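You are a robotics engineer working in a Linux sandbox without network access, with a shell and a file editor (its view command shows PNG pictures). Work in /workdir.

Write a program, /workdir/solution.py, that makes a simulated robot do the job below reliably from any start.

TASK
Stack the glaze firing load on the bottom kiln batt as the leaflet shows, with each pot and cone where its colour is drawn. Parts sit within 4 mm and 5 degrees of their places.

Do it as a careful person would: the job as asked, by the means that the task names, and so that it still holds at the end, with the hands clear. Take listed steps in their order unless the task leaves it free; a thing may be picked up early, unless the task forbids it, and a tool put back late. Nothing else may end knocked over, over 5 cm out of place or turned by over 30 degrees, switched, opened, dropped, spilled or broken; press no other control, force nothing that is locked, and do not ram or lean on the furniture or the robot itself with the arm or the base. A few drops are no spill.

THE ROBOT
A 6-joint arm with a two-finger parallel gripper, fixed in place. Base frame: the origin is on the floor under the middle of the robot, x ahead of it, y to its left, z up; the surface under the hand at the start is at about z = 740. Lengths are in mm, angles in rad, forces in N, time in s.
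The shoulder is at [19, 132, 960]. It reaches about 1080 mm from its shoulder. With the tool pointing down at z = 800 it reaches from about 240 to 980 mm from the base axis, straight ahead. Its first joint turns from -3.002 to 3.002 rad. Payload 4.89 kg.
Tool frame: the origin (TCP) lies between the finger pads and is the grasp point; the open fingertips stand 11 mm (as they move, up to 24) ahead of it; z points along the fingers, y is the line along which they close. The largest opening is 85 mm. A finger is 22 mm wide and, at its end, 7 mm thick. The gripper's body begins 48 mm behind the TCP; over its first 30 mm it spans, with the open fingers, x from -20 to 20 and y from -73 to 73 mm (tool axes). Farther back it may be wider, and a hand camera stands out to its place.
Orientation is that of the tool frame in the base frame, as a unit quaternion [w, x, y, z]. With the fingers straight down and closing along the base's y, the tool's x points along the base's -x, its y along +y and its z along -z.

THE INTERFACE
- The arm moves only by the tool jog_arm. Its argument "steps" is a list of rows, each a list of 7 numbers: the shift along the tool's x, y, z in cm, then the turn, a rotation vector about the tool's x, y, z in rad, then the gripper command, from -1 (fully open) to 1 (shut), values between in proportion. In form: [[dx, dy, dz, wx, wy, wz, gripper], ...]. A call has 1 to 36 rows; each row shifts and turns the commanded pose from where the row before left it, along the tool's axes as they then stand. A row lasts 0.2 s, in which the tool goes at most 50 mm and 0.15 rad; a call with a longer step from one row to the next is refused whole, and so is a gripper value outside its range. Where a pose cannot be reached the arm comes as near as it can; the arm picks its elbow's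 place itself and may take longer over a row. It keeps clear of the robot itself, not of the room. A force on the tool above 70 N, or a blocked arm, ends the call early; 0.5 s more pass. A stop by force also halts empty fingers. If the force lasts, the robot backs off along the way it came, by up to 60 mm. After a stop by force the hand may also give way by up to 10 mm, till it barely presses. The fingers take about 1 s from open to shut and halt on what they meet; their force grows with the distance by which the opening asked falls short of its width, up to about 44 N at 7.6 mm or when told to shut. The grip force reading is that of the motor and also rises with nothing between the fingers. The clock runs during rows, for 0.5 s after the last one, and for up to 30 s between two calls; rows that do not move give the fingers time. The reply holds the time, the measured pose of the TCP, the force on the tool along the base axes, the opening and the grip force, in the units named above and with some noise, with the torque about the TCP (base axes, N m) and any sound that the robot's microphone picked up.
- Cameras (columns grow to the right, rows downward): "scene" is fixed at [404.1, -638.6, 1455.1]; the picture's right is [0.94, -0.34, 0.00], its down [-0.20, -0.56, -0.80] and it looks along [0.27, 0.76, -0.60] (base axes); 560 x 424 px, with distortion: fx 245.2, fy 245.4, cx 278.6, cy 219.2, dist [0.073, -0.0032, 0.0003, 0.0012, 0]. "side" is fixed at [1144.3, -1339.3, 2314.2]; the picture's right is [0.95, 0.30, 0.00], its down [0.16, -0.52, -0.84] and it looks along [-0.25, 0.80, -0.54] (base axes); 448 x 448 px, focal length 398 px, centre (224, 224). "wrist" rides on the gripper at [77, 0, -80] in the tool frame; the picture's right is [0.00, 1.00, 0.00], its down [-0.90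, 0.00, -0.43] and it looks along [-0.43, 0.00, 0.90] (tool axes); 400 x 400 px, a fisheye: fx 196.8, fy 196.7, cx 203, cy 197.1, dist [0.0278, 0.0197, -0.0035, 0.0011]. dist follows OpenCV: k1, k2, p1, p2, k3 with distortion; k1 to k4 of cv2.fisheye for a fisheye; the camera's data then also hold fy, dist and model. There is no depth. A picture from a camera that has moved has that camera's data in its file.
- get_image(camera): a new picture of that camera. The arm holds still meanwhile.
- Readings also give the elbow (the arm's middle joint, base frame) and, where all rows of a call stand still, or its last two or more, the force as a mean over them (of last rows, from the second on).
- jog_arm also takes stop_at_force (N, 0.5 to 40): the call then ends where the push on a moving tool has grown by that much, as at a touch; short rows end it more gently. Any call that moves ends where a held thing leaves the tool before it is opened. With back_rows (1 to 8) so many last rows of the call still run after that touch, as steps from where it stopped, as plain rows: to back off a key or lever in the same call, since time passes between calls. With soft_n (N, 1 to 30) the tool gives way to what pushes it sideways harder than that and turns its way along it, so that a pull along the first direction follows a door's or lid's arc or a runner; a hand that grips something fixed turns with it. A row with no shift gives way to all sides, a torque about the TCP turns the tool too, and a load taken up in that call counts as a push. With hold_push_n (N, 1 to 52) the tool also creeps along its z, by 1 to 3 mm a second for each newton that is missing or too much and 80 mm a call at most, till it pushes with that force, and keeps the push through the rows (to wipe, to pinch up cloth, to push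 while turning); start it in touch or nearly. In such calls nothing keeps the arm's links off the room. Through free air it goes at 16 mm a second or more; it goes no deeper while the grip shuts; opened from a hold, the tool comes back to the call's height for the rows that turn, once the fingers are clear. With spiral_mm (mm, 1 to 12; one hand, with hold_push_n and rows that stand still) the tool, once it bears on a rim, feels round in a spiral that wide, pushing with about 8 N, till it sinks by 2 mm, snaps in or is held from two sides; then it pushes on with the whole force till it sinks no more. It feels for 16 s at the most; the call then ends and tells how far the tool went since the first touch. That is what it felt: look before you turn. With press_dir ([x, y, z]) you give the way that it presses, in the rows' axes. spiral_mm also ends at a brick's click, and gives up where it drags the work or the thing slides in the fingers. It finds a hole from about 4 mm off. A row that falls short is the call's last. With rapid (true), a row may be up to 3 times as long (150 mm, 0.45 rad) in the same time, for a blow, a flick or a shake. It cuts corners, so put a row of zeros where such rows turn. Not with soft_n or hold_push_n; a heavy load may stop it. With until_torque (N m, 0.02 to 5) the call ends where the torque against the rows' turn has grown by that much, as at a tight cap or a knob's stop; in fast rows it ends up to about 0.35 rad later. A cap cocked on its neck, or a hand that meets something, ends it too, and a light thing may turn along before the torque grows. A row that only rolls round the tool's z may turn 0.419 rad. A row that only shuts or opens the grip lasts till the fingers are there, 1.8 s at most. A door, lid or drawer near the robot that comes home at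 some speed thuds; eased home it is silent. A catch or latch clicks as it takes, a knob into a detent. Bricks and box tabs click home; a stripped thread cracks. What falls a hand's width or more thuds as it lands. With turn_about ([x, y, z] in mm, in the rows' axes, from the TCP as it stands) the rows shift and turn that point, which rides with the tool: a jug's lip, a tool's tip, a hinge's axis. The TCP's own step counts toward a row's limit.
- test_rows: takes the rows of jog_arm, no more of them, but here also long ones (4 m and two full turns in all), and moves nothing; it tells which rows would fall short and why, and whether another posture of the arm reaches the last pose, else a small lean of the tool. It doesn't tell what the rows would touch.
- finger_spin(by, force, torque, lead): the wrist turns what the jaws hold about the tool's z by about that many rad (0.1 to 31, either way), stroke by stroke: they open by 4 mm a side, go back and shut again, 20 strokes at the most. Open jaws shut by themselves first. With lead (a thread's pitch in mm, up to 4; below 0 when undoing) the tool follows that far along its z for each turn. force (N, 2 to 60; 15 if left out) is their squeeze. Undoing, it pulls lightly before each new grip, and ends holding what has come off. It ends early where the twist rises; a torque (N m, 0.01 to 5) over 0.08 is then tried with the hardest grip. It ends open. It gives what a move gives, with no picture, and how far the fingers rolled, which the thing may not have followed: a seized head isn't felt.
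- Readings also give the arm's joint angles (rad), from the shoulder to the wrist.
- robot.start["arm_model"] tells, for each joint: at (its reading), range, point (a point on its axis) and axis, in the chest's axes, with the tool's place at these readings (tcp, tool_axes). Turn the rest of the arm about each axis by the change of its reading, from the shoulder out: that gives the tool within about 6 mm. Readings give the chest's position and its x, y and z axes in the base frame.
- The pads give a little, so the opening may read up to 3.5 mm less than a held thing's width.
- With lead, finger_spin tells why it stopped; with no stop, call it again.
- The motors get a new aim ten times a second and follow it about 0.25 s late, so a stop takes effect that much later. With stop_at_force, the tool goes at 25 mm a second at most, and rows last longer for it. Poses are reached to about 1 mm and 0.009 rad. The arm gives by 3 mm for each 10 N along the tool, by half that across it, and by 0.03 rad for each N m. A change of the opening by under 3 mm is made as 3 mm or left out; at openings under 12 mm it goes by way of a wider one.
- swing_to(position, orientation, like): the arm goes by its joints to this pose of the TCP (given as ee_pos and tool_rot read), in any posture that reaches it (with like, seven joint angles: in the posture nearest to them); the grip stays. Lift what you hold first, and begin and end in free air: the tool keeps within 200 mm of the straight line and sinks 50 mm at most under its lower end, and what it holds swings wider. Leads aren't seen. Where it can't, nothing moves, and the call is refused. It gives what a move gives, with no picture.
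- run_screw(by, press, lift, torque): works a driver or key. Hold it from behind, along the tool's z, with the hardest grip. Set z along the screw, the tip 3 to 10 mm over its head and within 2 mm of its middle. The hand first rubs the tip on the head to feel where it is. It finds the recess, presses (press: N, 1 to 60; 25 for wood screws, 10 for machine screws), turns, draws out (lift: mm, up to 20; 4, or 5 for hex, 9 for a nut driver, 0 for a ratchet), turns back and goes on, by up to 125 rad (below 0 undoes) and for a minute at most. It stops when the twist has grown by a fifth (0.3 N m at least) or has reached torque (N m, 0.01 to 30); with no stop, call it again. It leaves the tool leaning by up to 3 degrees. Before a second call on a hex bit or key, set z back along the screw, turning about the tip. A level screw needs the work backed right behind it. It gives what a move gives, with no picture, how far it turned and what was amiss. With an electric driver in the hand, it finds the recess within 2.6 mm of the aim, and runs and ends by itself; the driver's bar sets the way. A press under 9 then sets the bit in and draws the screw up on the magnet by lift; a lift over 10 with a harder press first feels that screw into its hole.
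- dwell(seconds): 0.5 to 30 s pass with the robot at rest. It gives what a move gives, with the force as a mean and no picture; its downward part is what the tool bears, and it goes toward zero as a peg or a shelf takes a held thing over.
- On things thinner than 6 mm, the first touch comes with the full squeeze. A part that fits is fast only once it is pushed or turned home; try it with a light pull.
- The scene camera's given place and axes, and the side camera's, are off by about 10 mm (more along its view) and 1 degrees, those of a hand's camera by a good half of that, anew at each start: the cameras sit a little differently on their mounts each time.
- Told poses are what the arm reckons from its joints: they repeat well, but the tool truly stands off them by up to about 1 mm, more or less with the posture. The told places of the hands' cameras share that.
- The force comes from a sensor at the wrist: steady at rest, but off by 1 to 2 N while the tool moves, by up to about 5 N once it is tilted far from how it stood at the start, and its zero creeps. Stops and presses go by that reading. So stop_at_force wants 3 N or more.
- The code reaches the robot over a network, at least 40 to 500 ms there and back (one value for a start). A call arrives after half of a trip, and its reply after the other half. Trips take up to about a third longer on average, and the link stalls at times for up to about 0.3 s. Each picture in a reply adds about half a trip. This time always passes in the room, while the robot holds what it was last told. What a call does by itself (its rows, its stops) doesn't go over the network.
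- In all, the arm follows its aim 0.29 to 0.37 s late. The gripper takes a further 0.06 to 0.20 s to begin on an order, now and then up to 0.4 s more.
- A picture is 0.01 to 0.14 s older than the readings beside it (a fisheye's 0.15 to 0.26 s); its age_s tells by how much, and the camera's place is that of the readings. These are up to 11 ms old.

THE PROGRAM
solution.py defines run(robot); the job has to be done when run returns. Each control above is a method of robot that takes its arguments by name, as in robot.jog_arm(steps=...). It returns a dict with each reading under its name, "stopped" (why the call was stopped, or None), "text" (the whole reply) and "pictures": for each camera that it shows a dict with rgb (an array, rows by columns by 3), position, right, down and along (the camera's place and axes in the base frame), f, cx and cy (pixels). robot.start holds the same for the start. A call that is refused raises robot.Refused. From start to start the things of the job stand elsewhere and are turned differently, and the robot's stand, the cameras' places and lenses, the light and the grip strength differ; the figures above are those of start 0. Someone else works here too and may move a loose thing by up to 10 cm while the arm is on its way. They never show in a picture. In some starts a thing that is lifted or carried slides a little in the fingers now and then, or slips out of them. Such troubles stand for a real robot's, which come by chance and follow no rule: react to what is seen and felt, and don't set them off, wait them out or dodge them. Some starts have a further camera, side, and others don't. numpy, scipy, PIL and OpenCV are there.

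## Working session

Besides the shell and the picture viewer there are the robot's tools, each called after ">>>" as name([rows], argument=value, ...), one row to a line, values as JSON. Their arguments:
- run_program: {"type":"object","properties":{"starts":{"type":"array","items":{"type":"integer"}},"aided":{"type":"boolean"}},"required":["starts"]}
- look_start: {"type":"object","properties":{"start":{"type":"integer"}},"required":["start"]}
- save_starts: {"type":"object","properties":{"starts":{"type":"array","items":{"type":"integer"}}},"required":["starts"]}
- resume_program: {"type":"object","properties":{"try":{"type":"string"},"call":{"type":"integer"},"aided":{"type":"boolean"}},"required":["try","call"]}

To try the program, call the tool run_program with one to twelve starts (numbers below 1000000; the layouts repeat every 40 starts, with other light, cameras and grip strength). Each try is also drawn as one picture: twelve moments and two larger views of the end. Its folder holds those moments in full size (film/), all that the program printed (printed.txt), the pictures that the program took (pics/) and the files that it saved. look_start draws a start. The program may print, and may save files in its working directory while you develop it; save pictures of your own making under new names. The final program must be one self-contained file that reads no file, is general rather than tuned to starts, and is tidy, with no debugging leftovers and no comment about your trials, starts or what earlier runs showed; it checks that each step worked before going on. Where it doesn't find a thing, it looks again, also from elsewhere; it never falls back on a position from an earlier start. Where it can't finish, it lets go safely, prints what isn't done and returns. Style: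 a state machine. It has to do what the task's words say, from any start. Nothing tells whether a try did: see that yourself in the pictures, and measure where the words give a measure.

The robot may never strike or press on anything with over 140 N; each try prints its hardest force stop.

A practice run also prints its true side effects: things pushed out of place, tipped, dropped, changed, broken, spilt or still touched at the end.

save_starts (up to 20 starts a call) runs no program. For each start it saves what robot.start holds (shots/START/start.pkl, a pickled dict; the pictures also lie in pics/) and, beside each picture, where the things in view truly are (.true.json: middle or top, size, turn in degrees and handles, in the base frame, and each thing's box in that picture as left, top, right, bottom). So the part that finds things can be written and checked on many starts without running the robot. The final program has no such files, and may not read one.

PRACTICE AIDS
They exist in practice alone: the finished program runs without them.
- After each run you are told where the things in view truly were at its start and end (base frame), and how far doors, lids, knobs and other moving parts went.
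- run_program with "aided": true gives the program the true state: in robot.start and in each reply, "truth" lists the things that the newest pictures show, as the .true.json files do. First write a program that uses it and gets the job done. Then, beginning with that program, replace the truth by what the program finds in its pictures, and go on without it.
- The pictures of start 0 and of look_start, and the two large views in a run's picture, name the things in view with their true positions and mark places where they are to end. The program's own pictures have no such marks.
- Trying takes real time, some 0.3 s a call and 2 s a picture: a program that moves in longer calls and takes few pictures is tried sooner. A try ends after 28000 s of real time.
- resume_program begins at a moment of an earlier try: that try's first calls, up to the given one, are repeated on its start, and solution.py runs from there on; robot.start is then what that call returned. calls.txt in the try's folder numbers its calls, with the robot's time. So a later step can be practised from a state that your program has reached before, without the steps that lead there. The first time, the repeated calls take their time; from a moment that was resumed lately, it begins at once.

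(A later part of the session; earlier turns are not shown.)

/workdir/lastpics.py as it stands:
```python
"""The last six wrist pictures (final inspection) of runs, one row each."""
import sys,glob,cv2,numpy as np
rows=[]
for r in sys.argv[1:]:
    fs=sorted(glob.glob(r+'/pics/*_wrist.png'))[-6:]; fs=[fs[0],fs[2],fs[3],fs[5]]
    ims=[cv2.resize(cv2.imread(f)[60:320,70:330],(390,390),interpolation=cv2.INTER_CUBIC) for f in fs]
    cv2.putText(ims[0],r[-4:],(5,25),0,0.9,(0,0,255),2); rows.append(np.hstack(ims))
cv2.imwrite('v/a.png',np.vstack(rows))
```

View /workdir/v/b.png

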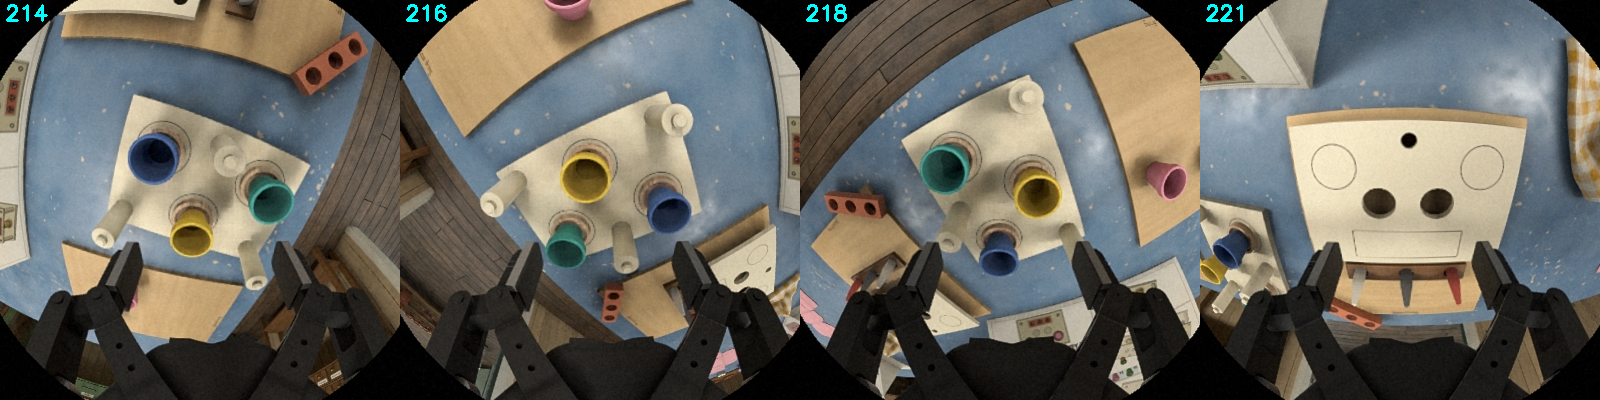

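View /workdir/v/a.png

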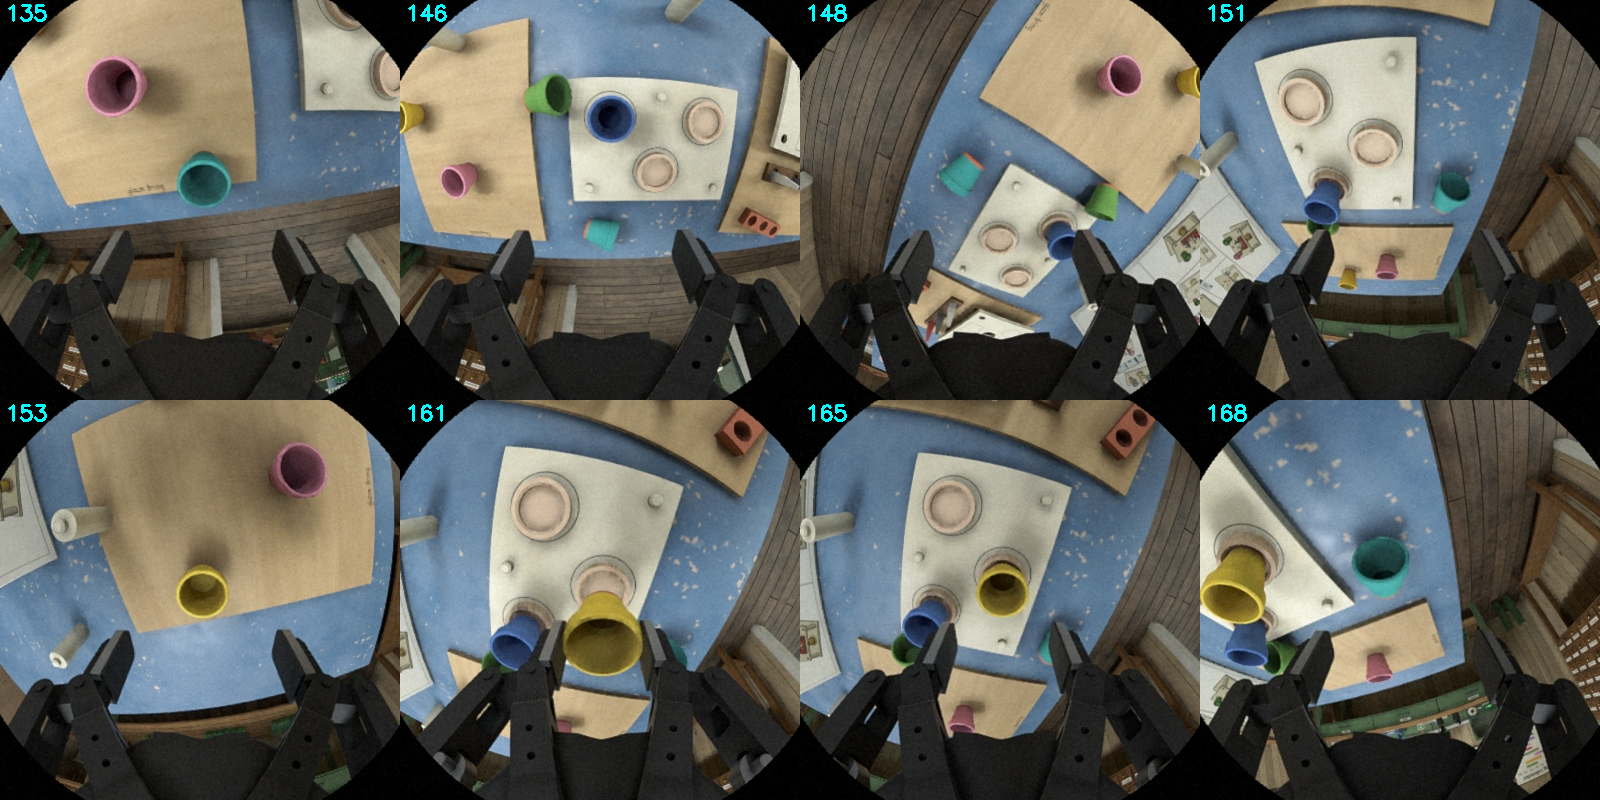

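>>> run_program(starts=[3008,3009,3010,3011,3012,3013,3014,3015], aided=false)

```text
start 3008: the program ran to its end; ended at 897 s after 383 calls; force stops 0; side effects: none; picture: runs/031_start3008/film.png
truly, at the start (base frame, mm): bottom kiln batt middle [841.0, 116.0, 750.0], turned 3.0 degrees; kiln prop middle [598.0, -283.0, 776.0], turned 40.0 degrees; round setter middle [956.0, -268.0, 754.0], turned 90.0 degrees; kiln prop middle [685.0, -162.0, 785.0], turned 7.0 degrees; round setter middle [956.0, -180.0, 754.0], turned 90.0 degrees; kiln prop middle [682.0, -98.0, 785.0], turned 64.0 degrees; round setter middle [952.0, -52.0, 754.0], turned 18.0 degrees; blue thumb pot middle [870.0, -82.0, 771.0], turned -53.0 degrees; yellow thumb pot middle [794.0, -268.0, 771.0], turned 90.0 degrees; teal thumb pot middle [875.0, -268.0, 771.0], turned 90.0 degrees; pink thumb pot middle [875.0, -180.0, 771.0], turned 90.0 degrees; green thumb pot middle [775.0, -158.0, 771.0], turned 86.0 degrees; perforated shelf middle [769.0, 429.0, 773.0], turned 87.0 degrees; cone holder middle [995.0, 427.0, 757.0], turned -163.0 degrees; red firing cone middle [889.0, 483.0, 779.0], turned 87.0 degrees; white firing cone middle [883.0, 363.0, 779.0], turned 87.0 degrees
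truly, at the end (base frame, mm): bottom kiln batt middle [841.0, 116.0, 750.0], turned 3.0 degrees; kiln prop middle [839.0, 173.0, 788.0], turned 87.0 degrees; round setter middle [780.0, 144.0, 757.0], turned 140.0 degrees; kiln prop middle [932.0, 62.0, 788.0], turned 41.0 degrees; round setter middle [899.0, 149.0, 757.0], turned 107.0 degrees; kiln prop middle [756.0, 54.0, 788.0], turned 79.0 degrees; round setter middle [844.0, 78.0, 757.0], turned 21.0 degrees; blue thumb pot middle [780.0, 145.0, 779.0], turned -41.0 degrees; yellow thumb pot middle [844.0, 79.0, 779.0], turned 117.0 degrees; teal thumb pot middle [899.0, 150.0, 779.0], turned 118.0 degrees; pink thumb pot middle [774.0, 148.0, 848.0], turned 119.0 degrees; green thumb pot middle [906.0, 154.0, 848.0], turned 117.0 degrees; perforated shelf middle [841.0, 115.0, 822.0], turned 3.0 degrees; cone holder middle [844.0, 66.0, 834.0], turned -177.0 degrees; red firing cone middle [806.0, 66.0, 860.0], turned -118.0 degrees; white firing cone middle [844.0, 64.0, 860.0], turned 2.0 degrees
carry: the cone can't be set down in this grip
The load is stacked.

start 3009: the program ran to its end; ended at 868 s after 364 calls; force stops 0; side effects: none; picture: runs/031_start3009/film.png
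truly, at the start (base frame, mm): bottom kiln batt middle [850.0, 179.0, 750.0], turned 175.0 degrees; kiln prop middle [548.0, -235.0, 776.0], turned 23.0 degrees; round setter middle [942.0, -213.0, 754.0], turned 165.0 degrees; kiln prop middle [603.0, -101.0, 753.0], turned -94.0 degrees; round setter middle [892.0, -127.0, 754.0], turned 3.0 degrees; kiln prop middle [651.0, 124.0, 776.0], turned -172.0 degrees; round setter middle [945.0, 2.0, 754.0], turned 129.0 degrees; blue thumb pot middle [829.0, -14.0, 771.0], turned 142.0 degrees; yellow thumb pot middle [760.0, -228.0, 771.0], turned -164.0 degrees; teal thumb pot middle [835.0, -211.0, 771.0], turned 89.0 degrees; pink thumb pot middle [809.0, -135.0, 771.0], turned 61.0 degrees; green thumb pot middle [758.0, -34.0, 771.0], turned 89.0 degrees; perforated shelf middle [710.0, 434.0, 773.0], turned 95.0 degrees; cone holder middle [928.0, 519.0, 757.0], turned -100.0 degrees; red firing cone middle [822.0, 503.0, 779.0], turned 95.0 degrees; white firing cone middle [832.0, 383.0, 779.0], turned 95.0 degrees
truly, at the end (base frame, mm): bottom kiln batt middle [850.0, 179.0, 750.0], turned 175.0 degrees; kiln prop middle [845.0, 122.0, 788.0], turned 56.0 degrees; round setter middle [853.0, 216.0, 757.0], turned -170.0 degrees; kiln prop middle [943.0, 230.0, 788.0], turned 0.0 degrees; round setter middle [788.0, 154.0, 757.0], turned 19.0 degrees; kiln prop middle [768.0, 245.0, 788.0], turned -162.0 degrees; round setter middle [907.0, 142.0, 757.0], turned 135.0 degrees; blue thumb pot middle [907.0, 143.0, 779.0], turned 156.0 degrees; yellow thumb pot middle [854.0, 216.0, 779.0], turned -131.0 degrees; teal thumb pot middle [788.0, 154.0, 779.0], turned 110.0 degrees; pink thumb pot middle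 [913.0, 139.0, 848.0], turned 74.0 degrees; green thumb pot middle [782.0, 150.0, 848.0], turned 111.0 degrees; perforated shelf middle [851.0, 180.0, 822.0], turned 175.0 degrees; cone holder middle [855.0, 228.0, 834.0], turned -5.0 degrees; red firing cone middle [891.0, 224.0, 860.0], turned 54.0 degrees; white firing cone middle [857.0, 227.0, 860.0], turned 55.0 degrees
The load is stacked.

start 3010: the program ran to its end; ended at 827 s after 323 calls; force stops 0; side effects: none; picture: runs/031_start3010/film.png
truly, at the start (base frame, mm): bottom kiln batt middle [815.0, 173.0, 750.0], turned 126.0 degrees; kiln prop middle [663.0, -218.0, 785.0], turned 89.0 degrees; round setter middle [889.0, -252.0, 754.0], turned -173.0 degrees; kiln prop middle [557.0, -102.0, 776.0], turned 21.0 degrees; round setter middle [908.0, -136.0, 754.0], turned 89.0 degrees; kiln prop middle [625.0, 144.0, 776.0], turned 79.0 degrees; round setter middle [870.0, -38.0, 754.0], turned 107.0 degrees; blue thumb pot middle [724.0, -251.0, 771.0], turned 81.0 degrees; yellow thumb pot middle [732.0, -163.0, 771.0], turned -147.0 degrees; teal thumb pot middle [825.0, -222.0, 771.0], turned 89.0 degrees; pink thumb pot middle [827.0, -134.0, 771.0], turned 89.0 degrees; green thumb pot middle [745.0, -91.0, 771.0], turned 179.0 degrees; perforated shelf middle [727.0, 478.0, 773.0], turned 87.0 degrees; cone holder middle [934.0, 418.0, 757.0], turned -102.0 degrees; red firing cone middle [847.0, 531.0, 779.0], turned 87.0 degrees; white firing cone middle [841.0, 412.0, 779.0], turned 87.0 degrees
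truly, at the end (base frame, mm): bottom kiln batt middle [816.0, 173.0, 750.0], turned 126.0 degrees; kiln prop middle [811.0, 278.0, 788.0], turned 138.0 degrees; round setter middle [754.0, 204.0, 757.0], turned -138.0 degrees; kiln prop middle [914.0, 135.0, 788.0], turned 13.0 degrees; kiln prop middle [769.0, 139.0, 788.0], turned 89.0 degrees; round setter middle [825.0, 106.0, 757.0], turned 111.0 degrees; blue thumb pot middle [824.0, 106.0, 779.0], turned 105.0 degrees; teal thumb pot middle [755.0, 203.0, 779.0], turned 121.0 degrees; pink thumb pot middle [825.0, 98.0, 848.0], turned 105.0 degrees; green thumb pot middle [749.0, 206.0, 848.0], turned -165.0 degrees; perforated shelf middle [816.0, 173.0, 822.0], turned 126.0 degrees; cone holder middle [855.0, 202.0, 834.0], turned -55.0 degrees; red firing cone middle [876.0, 171.0, 860.0], turned 6.0 degrees; white firing cone middle [857.0, 202.0, 860.0], turned 125.0 degrees; grey firing cone middle [835.0, 228.0, 860.0], turned 5.0 degrees; ware board middle [802.0, 474.0, 754.0], turned 87.0 degrees
The load is stacked.

start 3011: the program ran to its end; ended at 830 s after 355 calls; force stops 0; side effects: none; picture: runs/031_start3011/film.png
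truly, at the start (base frame, mm): bottom kiln batt middle [859.0, 102.0, 750.0], turned -96.0 degrees; kiln prop middle [519.0, -301.0, 776.0], turned 80.0 degrees; round setter middle [909.0, -260.0, 754.0], turned 137.0 degrees; kiln prop middle [690.0, -174.0, 785.0], turned 36.0 degrees; round setter middle [941.0, -172.0, 754.0], turned 3.0 degrees; kiln prop middle [643.0, 174.0, 776.0], turned -44.0 degrees; round setter middle [907.0, -90.0, 754.0], turned 87.0 degrees; blue thumb pot middle [815.0, -101.0, 771.0], turned 136.0 degrees; yellow thumb pot middle [737.0, -258.0, 771.0], turned 87.0 degrees; teal thumb pot middle [818.0, -262.0, 771.0], turned 87.0 degrees; pink thumb pot middle [822.0, -174.0, 771.0], turned 87.0 degrees; green thumb pot middle [732.0, -109.0, 771.0], turned -55.0 degrees; perforated shelf middle [702.0, 373.0, 773.0], turned 91.0 degrees; cone holder middle [919.0, 446.0, 757.0], turned -63.0 degrees; red firing cone middle [818.0, 436.0, 779.0], turned 91.0 degrees; white firing cone middle [821.0, 316.0, 779.0], turned 91.0 degrees
truly, at the end (base frame, mm): bottom kiln batt middle [859.0, 102.0, 750.0], turned -96.0 degrees; kiln prop middle [916.0, 96.0, 788.0], turned 112.0 degrees; round setter middle [897.0, 159.0, 757.0], turned 174.0 degrees; kiln prop middle [791.0, 21.0, 788.0], turned 59.0 degrees; round setter middle [822.0, 107.0, 757.0], turned 13.0 degrees; kiln prop middle [811.0, 196.0, 788.0], turned -43.0 degrees; round setter middle [884.0, 40.0, 757.0], turned 90.0 degrees; blue thumb pot middle [897.0, 158.0, 779.0], turned 161.0 degrees; yellow thumb pot middle [822.0, 106.0, 779.0], turned 113.0 degrees; teal thumb pot middle [883.0, 40.0, 779.0], turned 102.0 degrees; pink thumb pot middle [900.0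, 164.0, 848.0], turned 114.0 degrees; green thumb pot middle [887.0, 33.0, 848.0], turned -46.0 degrees; perforated shelf middle [858.0, 103.0, 822.0], turned -97.0 degrees; cone holder middle [810.0, 107.0, 834.0], turned 84.0 degrees; red firing cone middle [814.0, 140.0, 860.0], turned 23.0 degrees; white firing cone middle [811.0, 106.0, 860.0], turned 23.0 degrees
The load is stacked.

start 3012: the program ran to its end; ended at 850 s after 334 calls; force stops 0; side effects: none; picture: runs/031_start3012/film.png
truly, at the start (base frame, mm): bottom kiln batt middle [819.0, 115.0, 750.0], turned 148.0 degrees; kiln prop middle [551.0, -266.0, 776.0], turned 100.0 degrees; round setter middle [870.0, -269.0, 754.0], turned 21.0 degrees; kiln prop middle [599.0, -154.0, 776.0], turned 90.0 degrees; round setter middle [931.0, -170.0, 754.0], turned -177.0 degrees; kiln prop middle [631.0, 76.0, 776.0], turned -6.0 degrees; round setter middle [938.0, -65.0, 754.0], turned 123.0 degrees; blue thumb pot middle [824.0, -92.0, 771.0], turned 90.0 degrees; yellow thumb pot middle [745.0, -204.0, 771.0], turned 107.0 degrees; teal thumb pot middle [726.0, -288.0, 771.0], turned -26.0 degrees; pink thumb pot middle [837.0, -156.0, 771.0], turned -90.0 degrees; green thumb pot middle [743.0, -92.0, 771.0], turned 90.0 degrees; perforated shelf middle [717.0, 399.0, 773.0], turned 90.0 degrees; cone holder middle [947.0, 351.0, 757.0], turned 72.0 degrees; red firing cone middle [834.0, 459.0, 779.0], turned 90.0 degrees; white firing cone middle [834.0, 339.0, 779.0], turned 90.0 degrees
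truly, at the end (base frame, mm): bottom kiln batt middle [819.0, 115.0, 750.0], turned 148.0 degrees; round setter middle [751.0, 120.0, 757.0], turned 41.0 degrees; kiln prop middle [775.0, 211.0, 788.0], turned 129.0 degrees; round setter middle [853.0, 57.0, 757.0], turned 125.0 degrees; pink thumb pot middle [857.0, 51.0, 848.0], turned -68.0 degrees; green thumb pot middle [745.0, 120.0, 848.0], turned 109.0 degrees; perforated shelf middle [820.0, 116.0, 822.0], turned 148.0 degrees; cone holder middle [845.0, 157.0, 834.0], turned -31.0 degrees; red firing cone middle [876.0, 137.0, 860.0], turned 30.0 degrees; white firing cone middle [845.0, 156.0, 860.0], turned 27.0 degrees; grey firing cone middle [812.0, 176.0, 860.0], turned -89.0 degrees; ware board middle [792.0, 399.0, 754.0], turned 90.0 degrees; leaflet middle [483.0, 130.0, 873.0], turned 87.0 degrees
The load is stacked.

start 3013: the program ran to its end; ended at 809 s after 356 calls; force stops 0; side effects: none; picture: runs/031_start3013/film.png
truly, at the start (base frame, mm): bottom kiln batt middle [644.0, 58.0, 750.0], turned -91.0 degrees; kiln prop middle [852.0, 462.0, 753.0], turned -82.0 degrees; round setter middle [541.0, 425.0, 754.0], turned 120.0 degrees; kiln prop middle [880.0, 295.0, 776.0], turned -10.0 degrees; round setter middle [509.0, 316.0, 754.0], turned -4.0 degrees; kiln prop middle [815.0, 15.0, 776.0], turned -4.0 degrees; round setter middle [541.0, 240.0, 754.0], turned -87.0 degrees; blue thumb pot middle [627.0, 330.0, 771.0], turned 64.0 degrees; yellow thumb pot middle [706.0, 224.0, 771.0], turned -102.0 degrees; teal thumb pot middle [612.0, 421.0, 771.0], turned -87.0 degrees; pink thumb pot middle [714.0, 354.0, 771.0], turned 95.0 degrees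; green thumb pot middle [627.0, 227.0, 771.0], turned 104.0 degrees; perforated shelf middle [715.0, -214.0, 773.0], turned -88.0 degrees; cone holder middle [498.0, -95.0, 757.0], turned 67.0 degrees; red firing cone middle [600.0, -279.0, 779.0], turned -88.0 degrees; white firing cone middle [595.0, -159.0, 779.0], turned -88.0 degrees
truly, at the end (base frame, mm): bottom kiln batt middle [644.0, 58.0, 750.0], turned -91.0 degrees; kiln prop middle [584.0, -29.0, 788.0], turned 85.0 degrees; round setter middle [674.0, -3.0, 757.0], turned 84.0 degrees; kiln prop middle [587.0, 147.0, 788.0], turned -21.0 degrees; round setter middle [607.0, 59.0, 757.0], turned -32.0 degrees; kiln prop middle [701.0, 57.0, 788.0], turned 19.0 degrees; round setter middle [676.0, 117.0, 757.0], turned -96.0 degrees; blue thumb pot middle [677.0, 117.0, 779.0], turned 43.0 degrees; yellow thumb pot middle [608.0, 59.0, 779.0], turned -121.0 degrees; teal thumb pot middle [674.0, -3.0, 779.0], turned -128.0 degrees; pink thumb pot middle [680.0, 123.0, 848.0], turned 71.0 degrees; green thumb pot middle [677.0, -9.0, 848.0], turned 88.0 degrees; perforated shelf middle [643.0, 58.0, 822.0], turned -91.0 degrees; cone holder middle [595.0, 59.0, 834.0], turned 89.0 degrees; red firing cone middle [593.0, 96.0, 860.0], turned -92.0 degrees; white firing cone middle [592.0, 60.0, 860.0], turned -91.0 degrees
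The load is stacked.

start 3014: the program ran to its end; ended at 810 s after 338 calls; force stops 0; side effects: none; picture: runs/031_start3014/film.png
truly, at the start (base frame, mm): bottom kiln batt middle [734.0, 61.0, 750.0], turned 75.0 degrees; kiln prop middle [606.0, -341.0, 776.0], turned 151.0 degrees; round setter middle [897.0, -296.0, 754.0], turned 174.0 degrees; kiln prop middle [572.0, -179.0, 776.0], turned -54.0 degrees; round setter middle [906.0, -230.0, 754.0], turned 90.0 degrees; kiln prop middle [657.0, -113.0, 785.0], turned -109.0 degrees; round setter middle [933.0, -133.0, 754.0], turned -155.0 degrees; blue thumb pot middle [823.0, -154.0, 771.0], turned 162.0 degrees; yellow thumb pot middle [744.0, -318.0, 771.0], turned 90.0 degrees; teal thumb pot middle [825.0, -318.0, 771.0], turned 90.0 degrees; pink thumb pot middle [825.0, -230.0, 771.0], turned 90.0 degrees; green thumb pot middle [728.0, -223.0, 771.0], turned 135.0 degrees; perforated shelf middle [720.0, 340.0, 773.0], turned 92.0 degrees; cone holder middle [945.0, 328.0, 757.0], turned -11.0 degrees; red firing cone middle [835.0, 404.0, 779.0], turned 92.0 degrees; white firing cone middle [839.0, 284.0, 779.0], turned 92.0 degrees
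truly, at the end (base frame, mm): bottom kiln batt middle [734.0, 61.0, 750.0], turned 75.0 degrees; kiln prop middle [677.0, 76.0, 788.0], turned 179.0 degrees; round setter middle [719.0, 127.0, 757.0], turned -153.0 degrees; kiln prop middle [812.0, 130.0, 788.0], turned 36.0 degrees; round setter middle [687.0, 12.0, 757.0], turned 100.0 degrees; kiln prop middle [766.0, -39.0, 788.0], turned -93.0 degrees; round setter middle [768.0, 52.0, 757.0], turned -138.0 degrees; blue thumb pot middle [687.0, 12.0, 779.0], turned 171.0 degrees; yellow thumb pot middle [769.0, 51.0, 779.0], turned 119.0 degrees; teal thumb pot middle [719.0, 128.0, 779.0], turned 121.0 degrees; pink thumb pot middle [682.0, 7.0, 848.0], turned 110.0 degrees; green thumb pot middle [715.0, 134.0, 848.0], turned 164.0 degrees; perforated shelf middle [733.0, 61.0, 822.0], turned 75.0 degrees; cone holder middle [779.0, 48.0, 834.0], turned -105.0 degrees; red firing cone middle [768.0, 16.0, 860.0], turned -164.0 degrees; white firing cone middle [780.0, 48.0, 860.0], turned 74.0 degrees
pick: stopped in row 4: the held thing left the tool; the commanded pose is now the measured one
The load is stacked.

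start 3015: the program ran to its end; ended at 947 s after 373 calls; force stops 0; side effects: none; picture: runs/031_start3015/film.png
truly, at the start (base frame, mm): bottom kiln batt middle [910.0, 40.0, 750.0], turned 98.0 degrees; kiln prop middle [738.0, -328.0, 785.0], turned 40.0 degrees; round setter middle [990.0, -335.0, 754.0], turned -31.0 degrees; kiln prop middle [539.0, -202.0, 776.0], turned -115.0 degrees; round setter middle [1003.0, -226.0, 754.0], turned 136.0 degrees; kiln prop middle [706.0, -25.0, 776.0], turned 61.0 degrees; round setter middle [878.0, -146.0, 754.0], turned -151.0 degrees; blue thumb pot middle [899.0, -230.0, 771.0], turned -112.0 degrees; yellow thumb pot middle [960.0, -144.0, 771.0], turned 72.0 degrees; teal thumb pot middle [884.0, -333.0, 771.0], turned -151.0 degrees; pink thumb pot middle [798.0, -219.0, 771.0], turned -44.0 degrees; green thumb pot middle [777.0, -126.0, 771.0], turned 161.0 degrees; perforated shelf middle [777.0, 309.0, 773.0], turned 94.0 degrees; cone holder middle [1001.0, 314.0, 757.0], turned 79.0 degrees; red firing cone middle [890.0, 376.0, 779.0], turned 94.0 degrees; white firing cone middle [898.0, 257.0, 779.0], turned 94.0 degrees
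truly, at the end (base frame, mm): bottom kiln batt middle [910.0, 40.0, 750.0], turned 98.0 degrees; kiln prop middle [980.0, -38.0, 788.0], turned 68.0 degrees; round setter middle [946.0, 46.0, 757.0], turned 7.0 degrees; kiln prop middle [955.0, 136.0, 788.0], turned -146.0 degrees; round setter middle [869.0, 96.0, 757.0], turned 156.0 degrees; kiln prop middle [853.0, 32.0, 788.0], turned 78.0 degrees; round setter middle [887.0, -23.0, 757.0], turned -138.0 degrees; blue thumb pot middle [888.0, -23.0, 779.0], turned -101.0 degrees; yellow thumb pot middle [946.0, 46.0, 779.0], turned 77.0 degrees; teal thumb pot middle [869.0, 96.0, 779.0], turned -122.0 degrees; pink thumb pot middle [884.0, -29.0, 848.0], turned -37.0 degrees; green thumb pot middle [865.0, 102.0, 848.0], turned 180.0 degrees; perforated shelf middle [911.0, 41.0, 822.0], turned 98.0 degrees; cone holder middle [957.0, 48.0, 834.0], turned -82.0 degrees; red firing cone middle [965.0, 12.0, 860.0], turned 99.0 degrees; white firing cone middle [960.0, 49.0, 860.0], turned 97.0 degrees
The load is stacked.
```

```bash
cd /workdir; export OMP_NUM_THREADS=1 OPENBLAS_NUM_THREADS=1; md5sum solution.py runs/031_start3015/solution.py; cat > end031.txt <<'E'
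3008 : bottom kiln batt middle [841.0, 116.0, 750.0], turned 3.0 degrees; kiln prop middle [839.0, 173.0, 788.0], turned 87.0 degrees; round setter middle [780.0, 144.0, 757.0], turned 140.0 degrees; kiln prop middle [932.0, 62.0, 788.0], turned 41.0 degrees; round setter middle [899.0, 149.0, 757.0], turned 107.0 degrees; kiln prop middle [756.0, 54.0, 788.0], turned 79.0 degrees; round setter middle [844.0, 78.0, 757.0], turned 21.0 degrees; blue thumb pot middle [780.0, 145.0, 779.0], turned -41.0 degrees; yellow thumb pot middle [844.0, 79.0, 779.0], turned 117.0 degrees; teal thumb pot middle [899.0, 150.0, 779.0], turned 118.0 degrees; pink thumb pot middle [774.0, 148.0, 848.0], turned 119.0 degrees; green thumb pot middle [906.0, 154.0, 848.0], turned 117.0 degrees; perforated shelf middle [841.0, 115.0, 822.0], turned 3.0 degrees; cone holder middle [844.0, 66.0, 834.0], turned -177.0 degrees; red firing cone middle [806.0, 66.0, 860.0], turned -118.0 degrees; white firing cone middle [844.0, 64.0, 860.0], turned 2.0 degrees
3009 : bottom kiln batt middle [850.0, 179.0, 750.0], turned 175.0 degrees; kiln prop middle [845.0, 122.0, 788.0], turned 56.0 degrees; round setter middle [853.0, 216.0, 757.0], turned -170.0 degrees; kiln prop middle [943.0, 230.0, 788.0], turned 0.0 degrees; round setter middle [788.0, 154.0, 757.0], turned 19.0 degrees; kiln prop middle [768.0, 245.0, 788.0], turned -162.0 degrees; round setter middle [907.0, 142.0, 757.0], turned 135.0 degrees; blue thumb pot middle [907.0, 143.0, 779.0], turned 156.0 degrees; yellow thumb pot middle [854.0, 216.0, 779.0], turned -131.0 degrees; teal thumb pot middle [788.0, 154.0, 779.0], turned 110.0 degrees; pink thumb pot middle [913.0, 139.0, 848.0], turned 74.0 degrees; green thumb pot middle [782.0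, 150.0, 848.0], turned 111.0 degrees; perforated shelf middle [851.0, 180.0, 822.0], turned 175.0 degrees; cone holder middle [855.0, 228.0, 834.0], turned -5.0 degrees; red firing cone middle [891.0, 224.0, 860.0], turned 54.0 degrees; white firing cone middle [857.0, 227.0, 860.0], turned 55.0 degrees
3010 : bottom kiln batt middle [816.0, 173.0, 750.0], turned 126.0 degrees; kiln prop middle [811.0, 278.0, 788.0], turned 138.0 degrees; round setter middle [754.0, 204.0, 757.0], turned -138.0 degrees; kiln prop middle [914.0, 135.0, 788.0], turned 13.0 degrees; kiln prop middle [769.0, 139.0, 788.0], turned 89.0 degrees; round setter middle [825.0, 106.0, 757.0], turned 111.0 degrees; blue thumb pot middle [824.0, 106.0, 779.0], turned 105.0 degrees; teal thumb pot middle [755.0, 203.0, 779.0], turned 121.0 degrees; pink thumb pot middle [825.0, 98.0, 848.0], turned 105.0 degrees; green thumb pot middle [749.0, 206.0, 848.0], turned -165.0 degrees; perforated shelf middle [816.0, 173.0, 822.0], turned 126.0 degrees; cone holder middle [855.0, 202.0, 834.0], turned -55.0 degrees; red firing cone middle [876.0, 171.0, 860.0], turned 6.0 degrees; white firing cone middle [857.0, 202.0, 860.0], turned 125.0 degrees; grey firing cone middle [835.0, 228.0, 860.0], turned 5.0 degrees; ware board middle [802.0, 474.0, 754.0], turned 87.0 degrees
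3011 : bottom kiln batt middle [859.0, 102.0, 750.0], turned -96.0 degrees; kiln prop middle [916.0, 96.0, 788.0], turned 112.0 degrees; round setter middle [897.0, 159.0, 757.0], turned 174.0 degrees; kiln prop middle [791.0, 21.0, 788.0], turned 59.0 degrees; round setter middle [822.0, 107.0, 757.0], turned 13.0 degrees; kiln prop middle [811.0, 196.0, 788.0], turned -43.0 degrees; round setter middle [884.0, 40.0, 757.0], turned 90.0 degrees; blue thumb pot middle [897.0, 158.0, 779.0], turned 161.0 degrees; yellow thumb pot middle [822.0, 106.0, 779.0], turned 113.0 degrees; teal thumb pot middle [883.0, 40.0, 779.0], turned 102.0 degrees; pink thumb pot middle [900.0, 164.0, 848.0], turned 114.0 degrees; green thumb pot middle [887.0, 33.0, 848.0], turned -46.0 degrees; perforated shelf middle [858.0, 103.0, 822.0], turned -97.0 degrees; cone holder middle [810.0, 107.0, 834.0], turned 84.0 degrees; red firing cone middle [814.0, 140.0, 860.0], turned 23.0 degrees; white firing cone middle [811.0, 106.0, 860.0], turned 23.0 degrees
3012 : bottom kiln batt middle [819.0, 115.0, 750.0], turned 148.0 degrees; round setter middle [751.0, 120.0, 757.0], turned 41.0 degrees; kiln prop middle [775.0, 211.0, 788.0], turned 129.0 degrees; round setter middle [853.0, 57.0, 757.0], turned 125.0 degrees; pink thumb pot middle [857.0, 51.0, 848.0], turned -68.0 degrees; green thumb pot middle [745.0, 120.0, 848.0], turned 109.0 degrees; perforated shelf middle [820.0, 116.0, 822.0], turned 148.0 degrees; cone holder middle [845.0, 157.0, 834.0], turned -31.0 degrees; red firing cone middle [876.0, 137.0, 860.0], turned 30.0 degrees; white firing cone middle [845.0, 156.0, 860.0], turned 27.0 degrees; grey firing cone middle [812.0, 176.0, 860.0], turned -89.0 degrees; ware board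 middle [792.0, 399.0, 754.0], turned 90.0 degrees; leaflet middle [483.0, 130.0, 873.0], turned 87.0 degrees
3013 : bottom kiln batt middle [644.0, 58.0, 750.0], turned -91.0 degrees; kiln prop middle [584.0, -29.0, 788.0], turned 85.0 degrees; round setter middle [674.0, -3.0, 757.0], turned 84.0 degrees; kiln prop middle [587.0, 147.0, 788.0], turned -21.0 degrees; round setter middle [607.0, 59.0, 757.0], turned -32.0 degrees; kiln prop middle [701.0, 57.0, 788.0], turned 19.0 degrees; round setter middle [676.0, 117.0, 757.0], turned -96.0 degrees; blue thumb pot middle [677.0, 117.0, 779.0], turned 43.0 degrees; yellow thumb pot middle [608.0, 59.0, 779.0], turned -121.0 degrees; teal thumb pot middle [674.0, -3.0, 779.0], turned -128.0 degrees; pink thumb pot middle [680.0, 123.0, 848.0], turned 71.0 degrees; green thumb pot middle [677.0, -9.0, 848.0], turned 88.0 degrees; perforated shelf middle [643.0, 58.0, 822.0], turned -91.0 degrees; cone holder middle [595.0, 59.0, 834.0], turned 89.0 degrees; red firing cone middle [593.0, 96.0, 860.0], turned -92.0 degrees; white firing cone middle [592.0, 60.0, 860.0], turned -91.0 degrees
3014 : bottom kiln batt middle [734.0, 61.0, 750.0], turned 75.0 degrees; kiln prop middle [677.0, 76.0, 788.0], turned 179.0 degrees; round setter middle [719.0, 127.0, 757.0], turned -153.0 degrees; kiln prop middle [812.0, 130.0, 788.0], turned 36.0 degrees; round setter middle [687.0, 12.0, 757.0], turned 100.0 degrees; kiln prop middle [766.0, -39.0, 788.0], turned -93.0 degrees; round setter middle [768.0, 52.0, 757.0], turned -138.0 degrees; blue thumb pot middle [687.0, 12.0, 779.0], turned 171.0 degrees; yellow thumb pot middle [769.0, 51.0, 779.0], turned 119.0 degrees; teal thumb pot middle [719.0, 128.0, 779.0], turned 121.0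 degrees; pink thumb pot middle [682.0, 7.0, 848.0], turned 110.0 degrees; green thumb pot middle [715.0, 134.0, 848.0], turned 164.0 degrees; perforated shelf middle [733.0, 61.0, 822.0], turned 75.0 degrees; cone holder middle [779.0, 48.0, 834.0], turned -105.0 degrees; red firing cone middle [768.0, 16.0, 860.0], turned -164.0 degrees; white firing cone middle [780.0, 48.0, 860.0], turned 74.0 degrees
3015 : bottom kiln batt middle [910.0, 40.0, 750.0], turned 98.0 degrees; kiln prop middle [980.0, -38.0, 788.0], turned 68.0 degrees; round setter middle [946.0, 46.0, 757.0], turned 7.0 degrees; kiln prop middle [955.0, 136.0, 788.0], turned -146.0 degrees; round setter middle [869.0, 96.0, 757.0], turned 156.0 degrees; kiln prop middle [853.0, 32.0, 788.0], turned 78.0 degrees; round setter middle [887.0, -23.0, 757.0], turned -138.0 degrees; blue thumb pot middle [888.0, -23.0, 779.0], turned -101.0 degrees; yellow thumb pot middle [946.0, 46.0, 779.0], turned 77.0 degrees; teal thumb pot middle [869.0, 96.0, 779.0], turned -122.0 degrees; pink thumb pot middle [884.0, -29.0, 848.0], turned -37.0 degrees; green thumb pot middle [865.0, 102.0, 848.0], turned 180.0 degrees; perforated shelf middle [911.0, 41.0, 822.0], turned 98.0 degrees; cone holder middle [957.0, 48.0, 834.0], turned -82.0 degrees; red firing cone middle [965.0, 12.0, 860.0], turned 99.0 degrees; white firing cone middle [960.0, 49.0, 860.0], turned 97.0 degrees
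E
python t_end.py end031.txt
python lastpics.py runs/031_start3008 runs/031_start3009 runs/031_start3010 runs/031_start3011; cp v/a.png v/b.png; python lastpics.py runs/031_start301[2-5]
for s in 3008 3010 3012 3014; do echo $s; ls runs/031_start$s/pics | grep wrist.png | cut -c1-3 | tr '\n' ' '; echo; done
```

```text
0d934b7ad83501d726ab2de6fa316567  solution.py
0d934b7ad83501d726ab2de6fa316567  runs/031_start3015/solution.py
3008 15 worst (2.3, 'setter') dz 0 turn (1, 'white') tilt 0
3009 15 worst (1.9, 'red') dz 0 turn (1, 'red') tilt 0
3010 14 worst (1.5, 'setter') dz 0 turn (1, 'white') tilt 0
3011 15 worst (2.0, 'red') dz 0 turn (1, 'white') tilt 0
3012 10 worst (2.4, 'white') dz 0 turn (3, 'grey') tilt 0
3013 15 worst (2.1, 'white') dz 0 turn (1, 'red') tilt 0
3014 15 worst (2.5, 'white') dz 0 turn (1, 'white') tilt 0
3015 15 worst (2.1, 'white') dz 0 turn (1, 'white') tilt 0
3008
000 004 006 009 012 014 017 020 023 025 028 031 033 036 039 041 044 046 049 051 054 057 059 062 070 075 078 086 091 094 102 107 109 117 122 124 132 137 139 147 152 154 162 164 171 173 181 183 187 190 197 199 205 207 209 212 215 223 225 229 231 239 241 244 246 253 258 260 267 272 274 281 286 288 295 297 306 308 315 317 330 337 339 347 350 354 356 358 361 363 365 372 374 382 384 386 388 390 392 394 397 406 408 417 419 421 424 426 428 430 
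3010
000 004 006 009 012 014 017 020 023 025 029 032 034 037 040 042 045 047 050 052 055 058 061 064 072 077 080 088 093 095 104 108 111 119 123 126 134 138 141 149 153 155 163 165 173 175 183 185 193 195 203 205 212 214 216 219 221 230 232 239 242 249 253 256 263 267 270 277 281 283 291 295 297 305 307 313 315 323 325 332 334 342 344 351 356 358 360 362 364 366 368 
3012
000 004 006 009 012 014 017 020 023 025 028 030 033 036 038 041 044 047 050 052 055 058 061 064 072 077 080 088 093 096 104 109 111 119 124 126 134 139 141 149 154 156 164 166 172 174 182 184 189 192 199 201 209 211 213 216 218 225 228 235 237 245 249 252 259 263 266 274 279 281 289 291 299 301 305 309 316 318 323 326 333 335 345 347 349 351 353 355 357 359 368 370 372 374 376 378 381 
3014
000 004 006 009 012 014 017 020 023 025 028 030 033 035 038 040 043 045 048 050 053 055 058 062 070 075 078 086 091 093 101 106 108 117 121 124 132 136 138 146 151 153 161 163 168 170 180 182 184 187 194 196 201 204 211 215 218 225 227 232 234 236 238 240 248 250 254 257 264 268 271 278 282 284 292 296 298 308 310 317 319 325 327 334 336 345 347 354 356 362 369 371 373 375 377 379 381 
```

View /workdir/v/b.png

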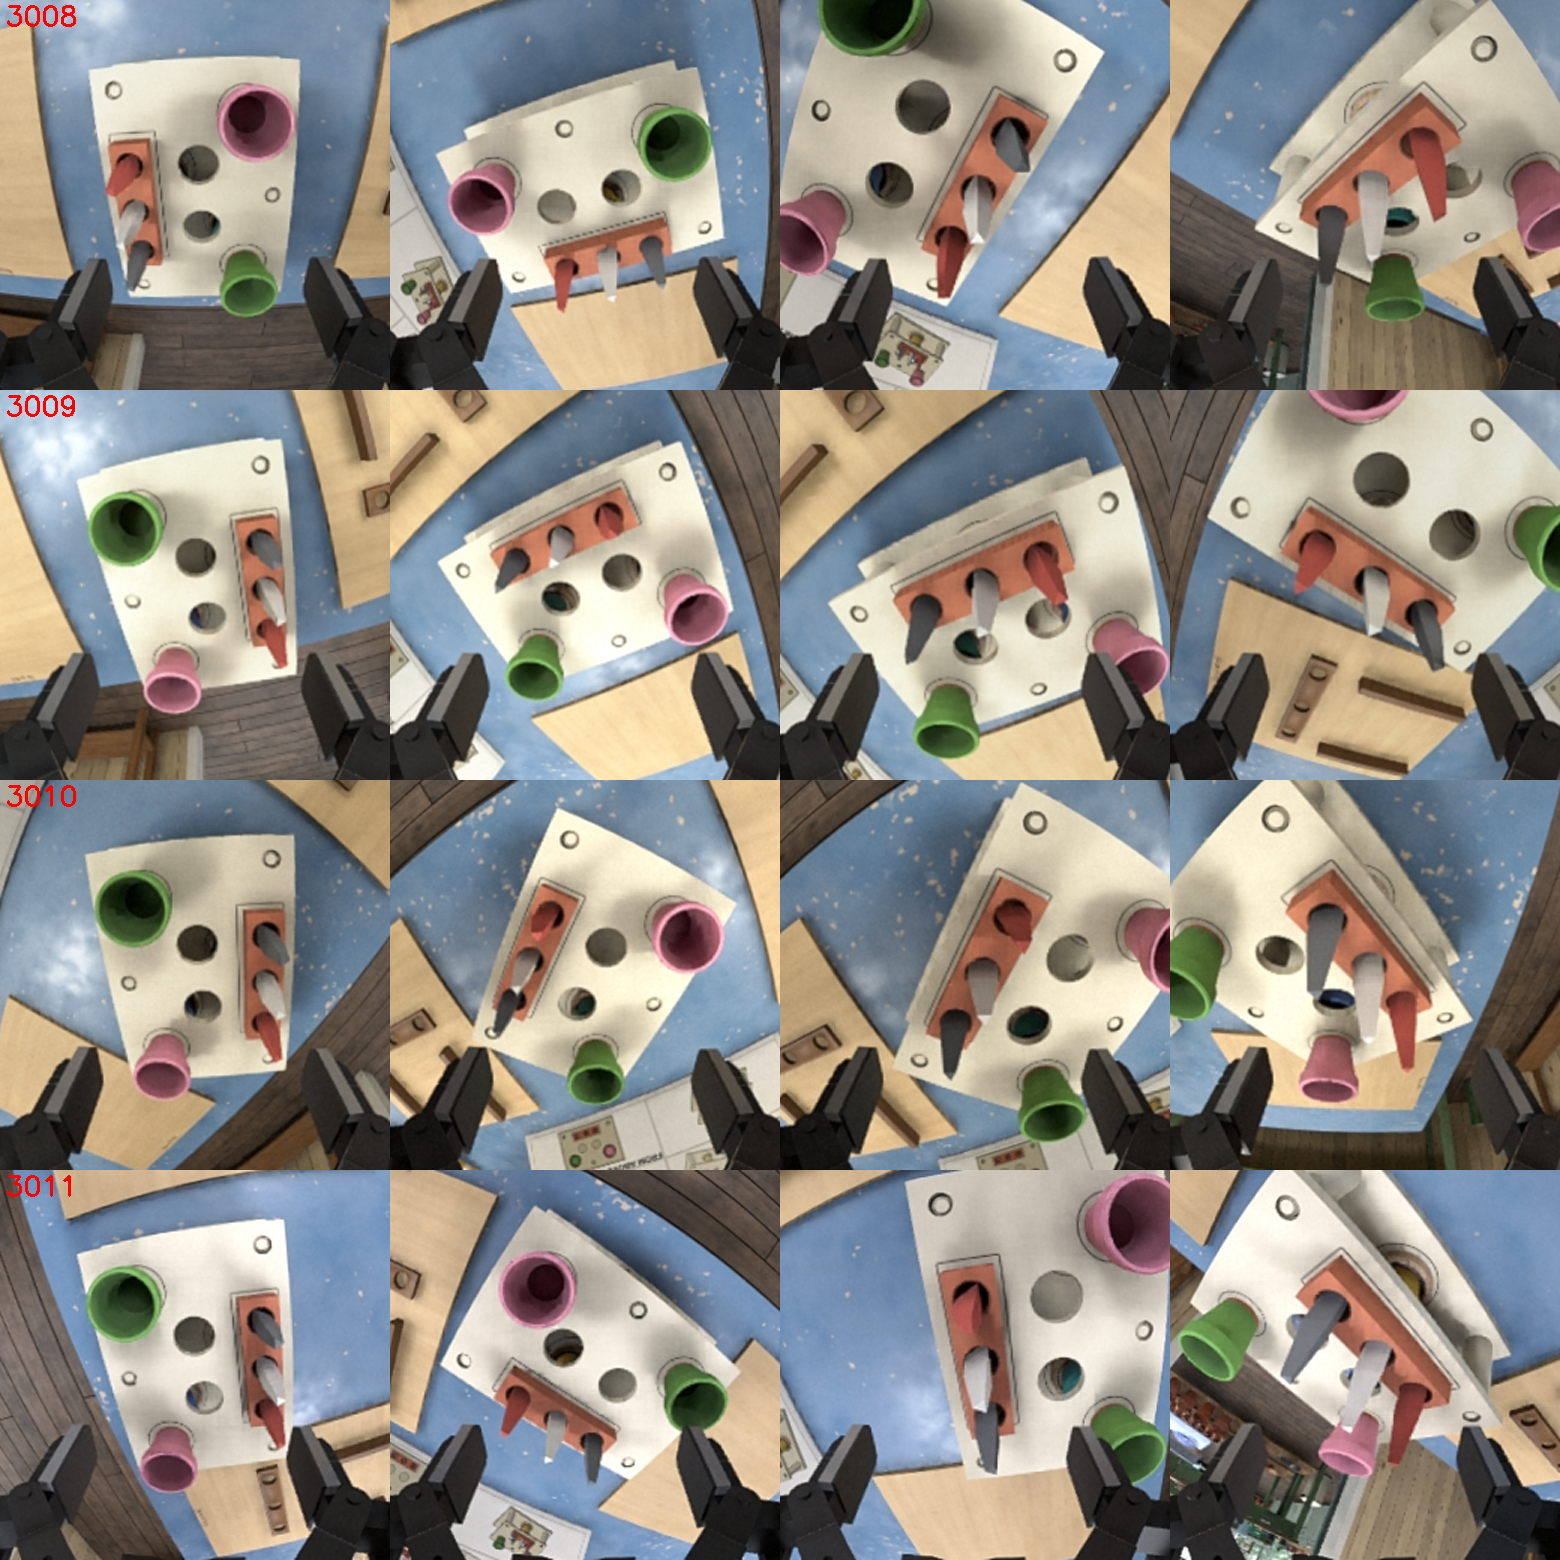

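View /workdir/v/a.png

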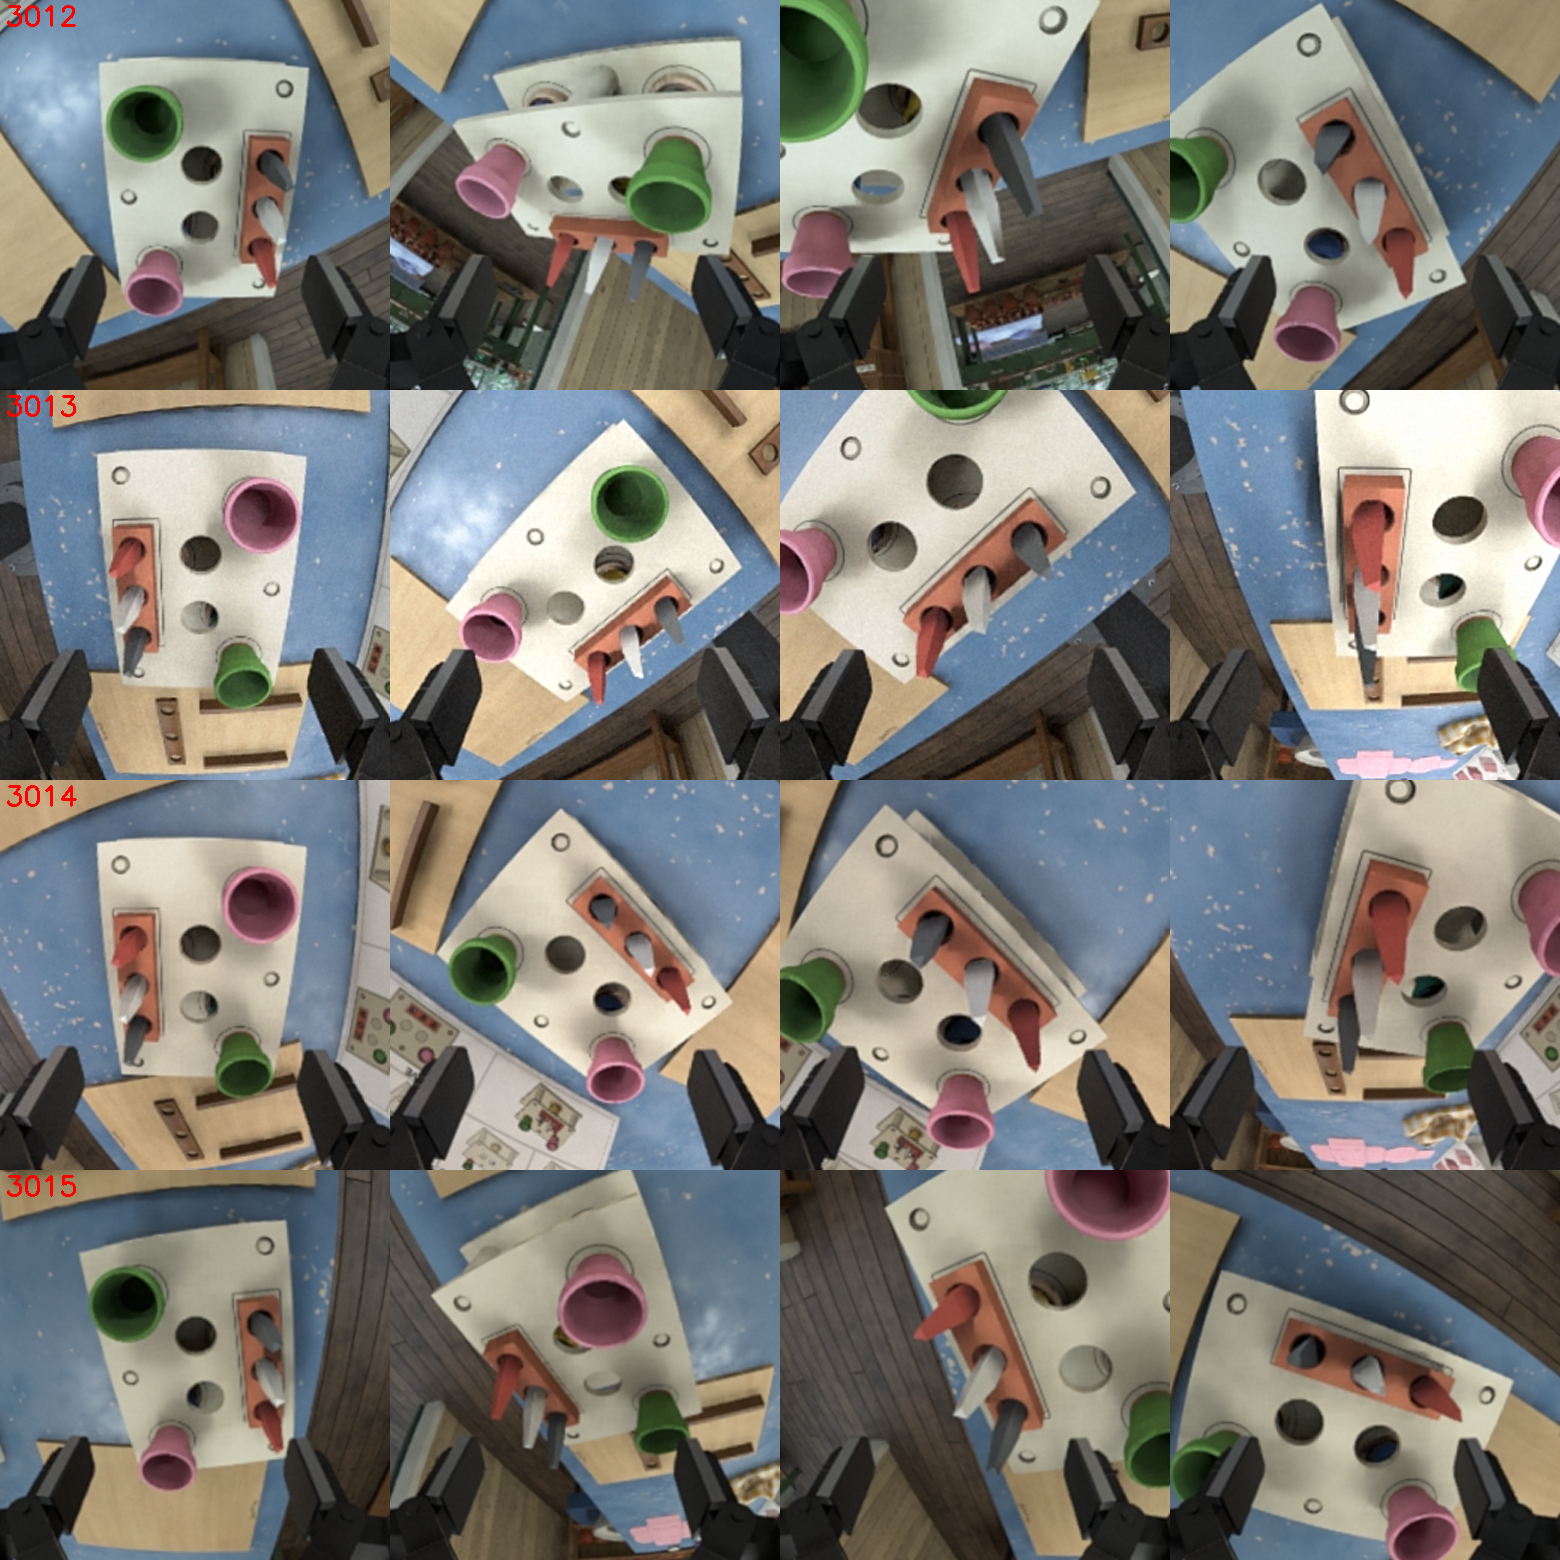

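```bash
cd /workdir; python - <<'E'
import cv2,numpy as np,glob
def sheet(rows,name):
    out=[]
    for r,ks in rows:
        d=glob.glob(f'runs/03?_start{r}')[0]; ims=[]
        for k in ks:
            im=cv2.imread(f'{d}/pics/{k:03d}_wrist.png'); cv2.putText(im,f'{r}/{k}',(5,20),0,.7,(255,255,0),2); ims.append(im)
        out.append(np.hstack(ims))
    cv2.imwrite(name,np.vstack(out))
sheet([(3010,[214,216,219,221]),(3012,[211,213,216,218])],'v/b.png')
sheet([(3014,[170,180,182,184,187]),(3008,[339,347,350,354,356]),(3008,[358,361,363,365,372])],'v/a.png')
E
ls runs/030_start3006/pics | grep wrist.png | cut -c1-3 | tr '\n' ' '
```

```text
000 004 006 009 012 014 017 020 023 025 028 030 033 035 038 040 043 046 048 051 053 056 059 062 070 075 078 086 091 094 102 107 109 117 122 124 132 137 139 147 151 154 161 164 169 171 179 181 186 188 196 198 206 208 210 212 214 222 224 230 232 239 244 246 253 258 260 268 271 273 275 282 287 289 296 298 304 306 313 316 321 323 330 332 340 342 344 346 348 350 353 
```

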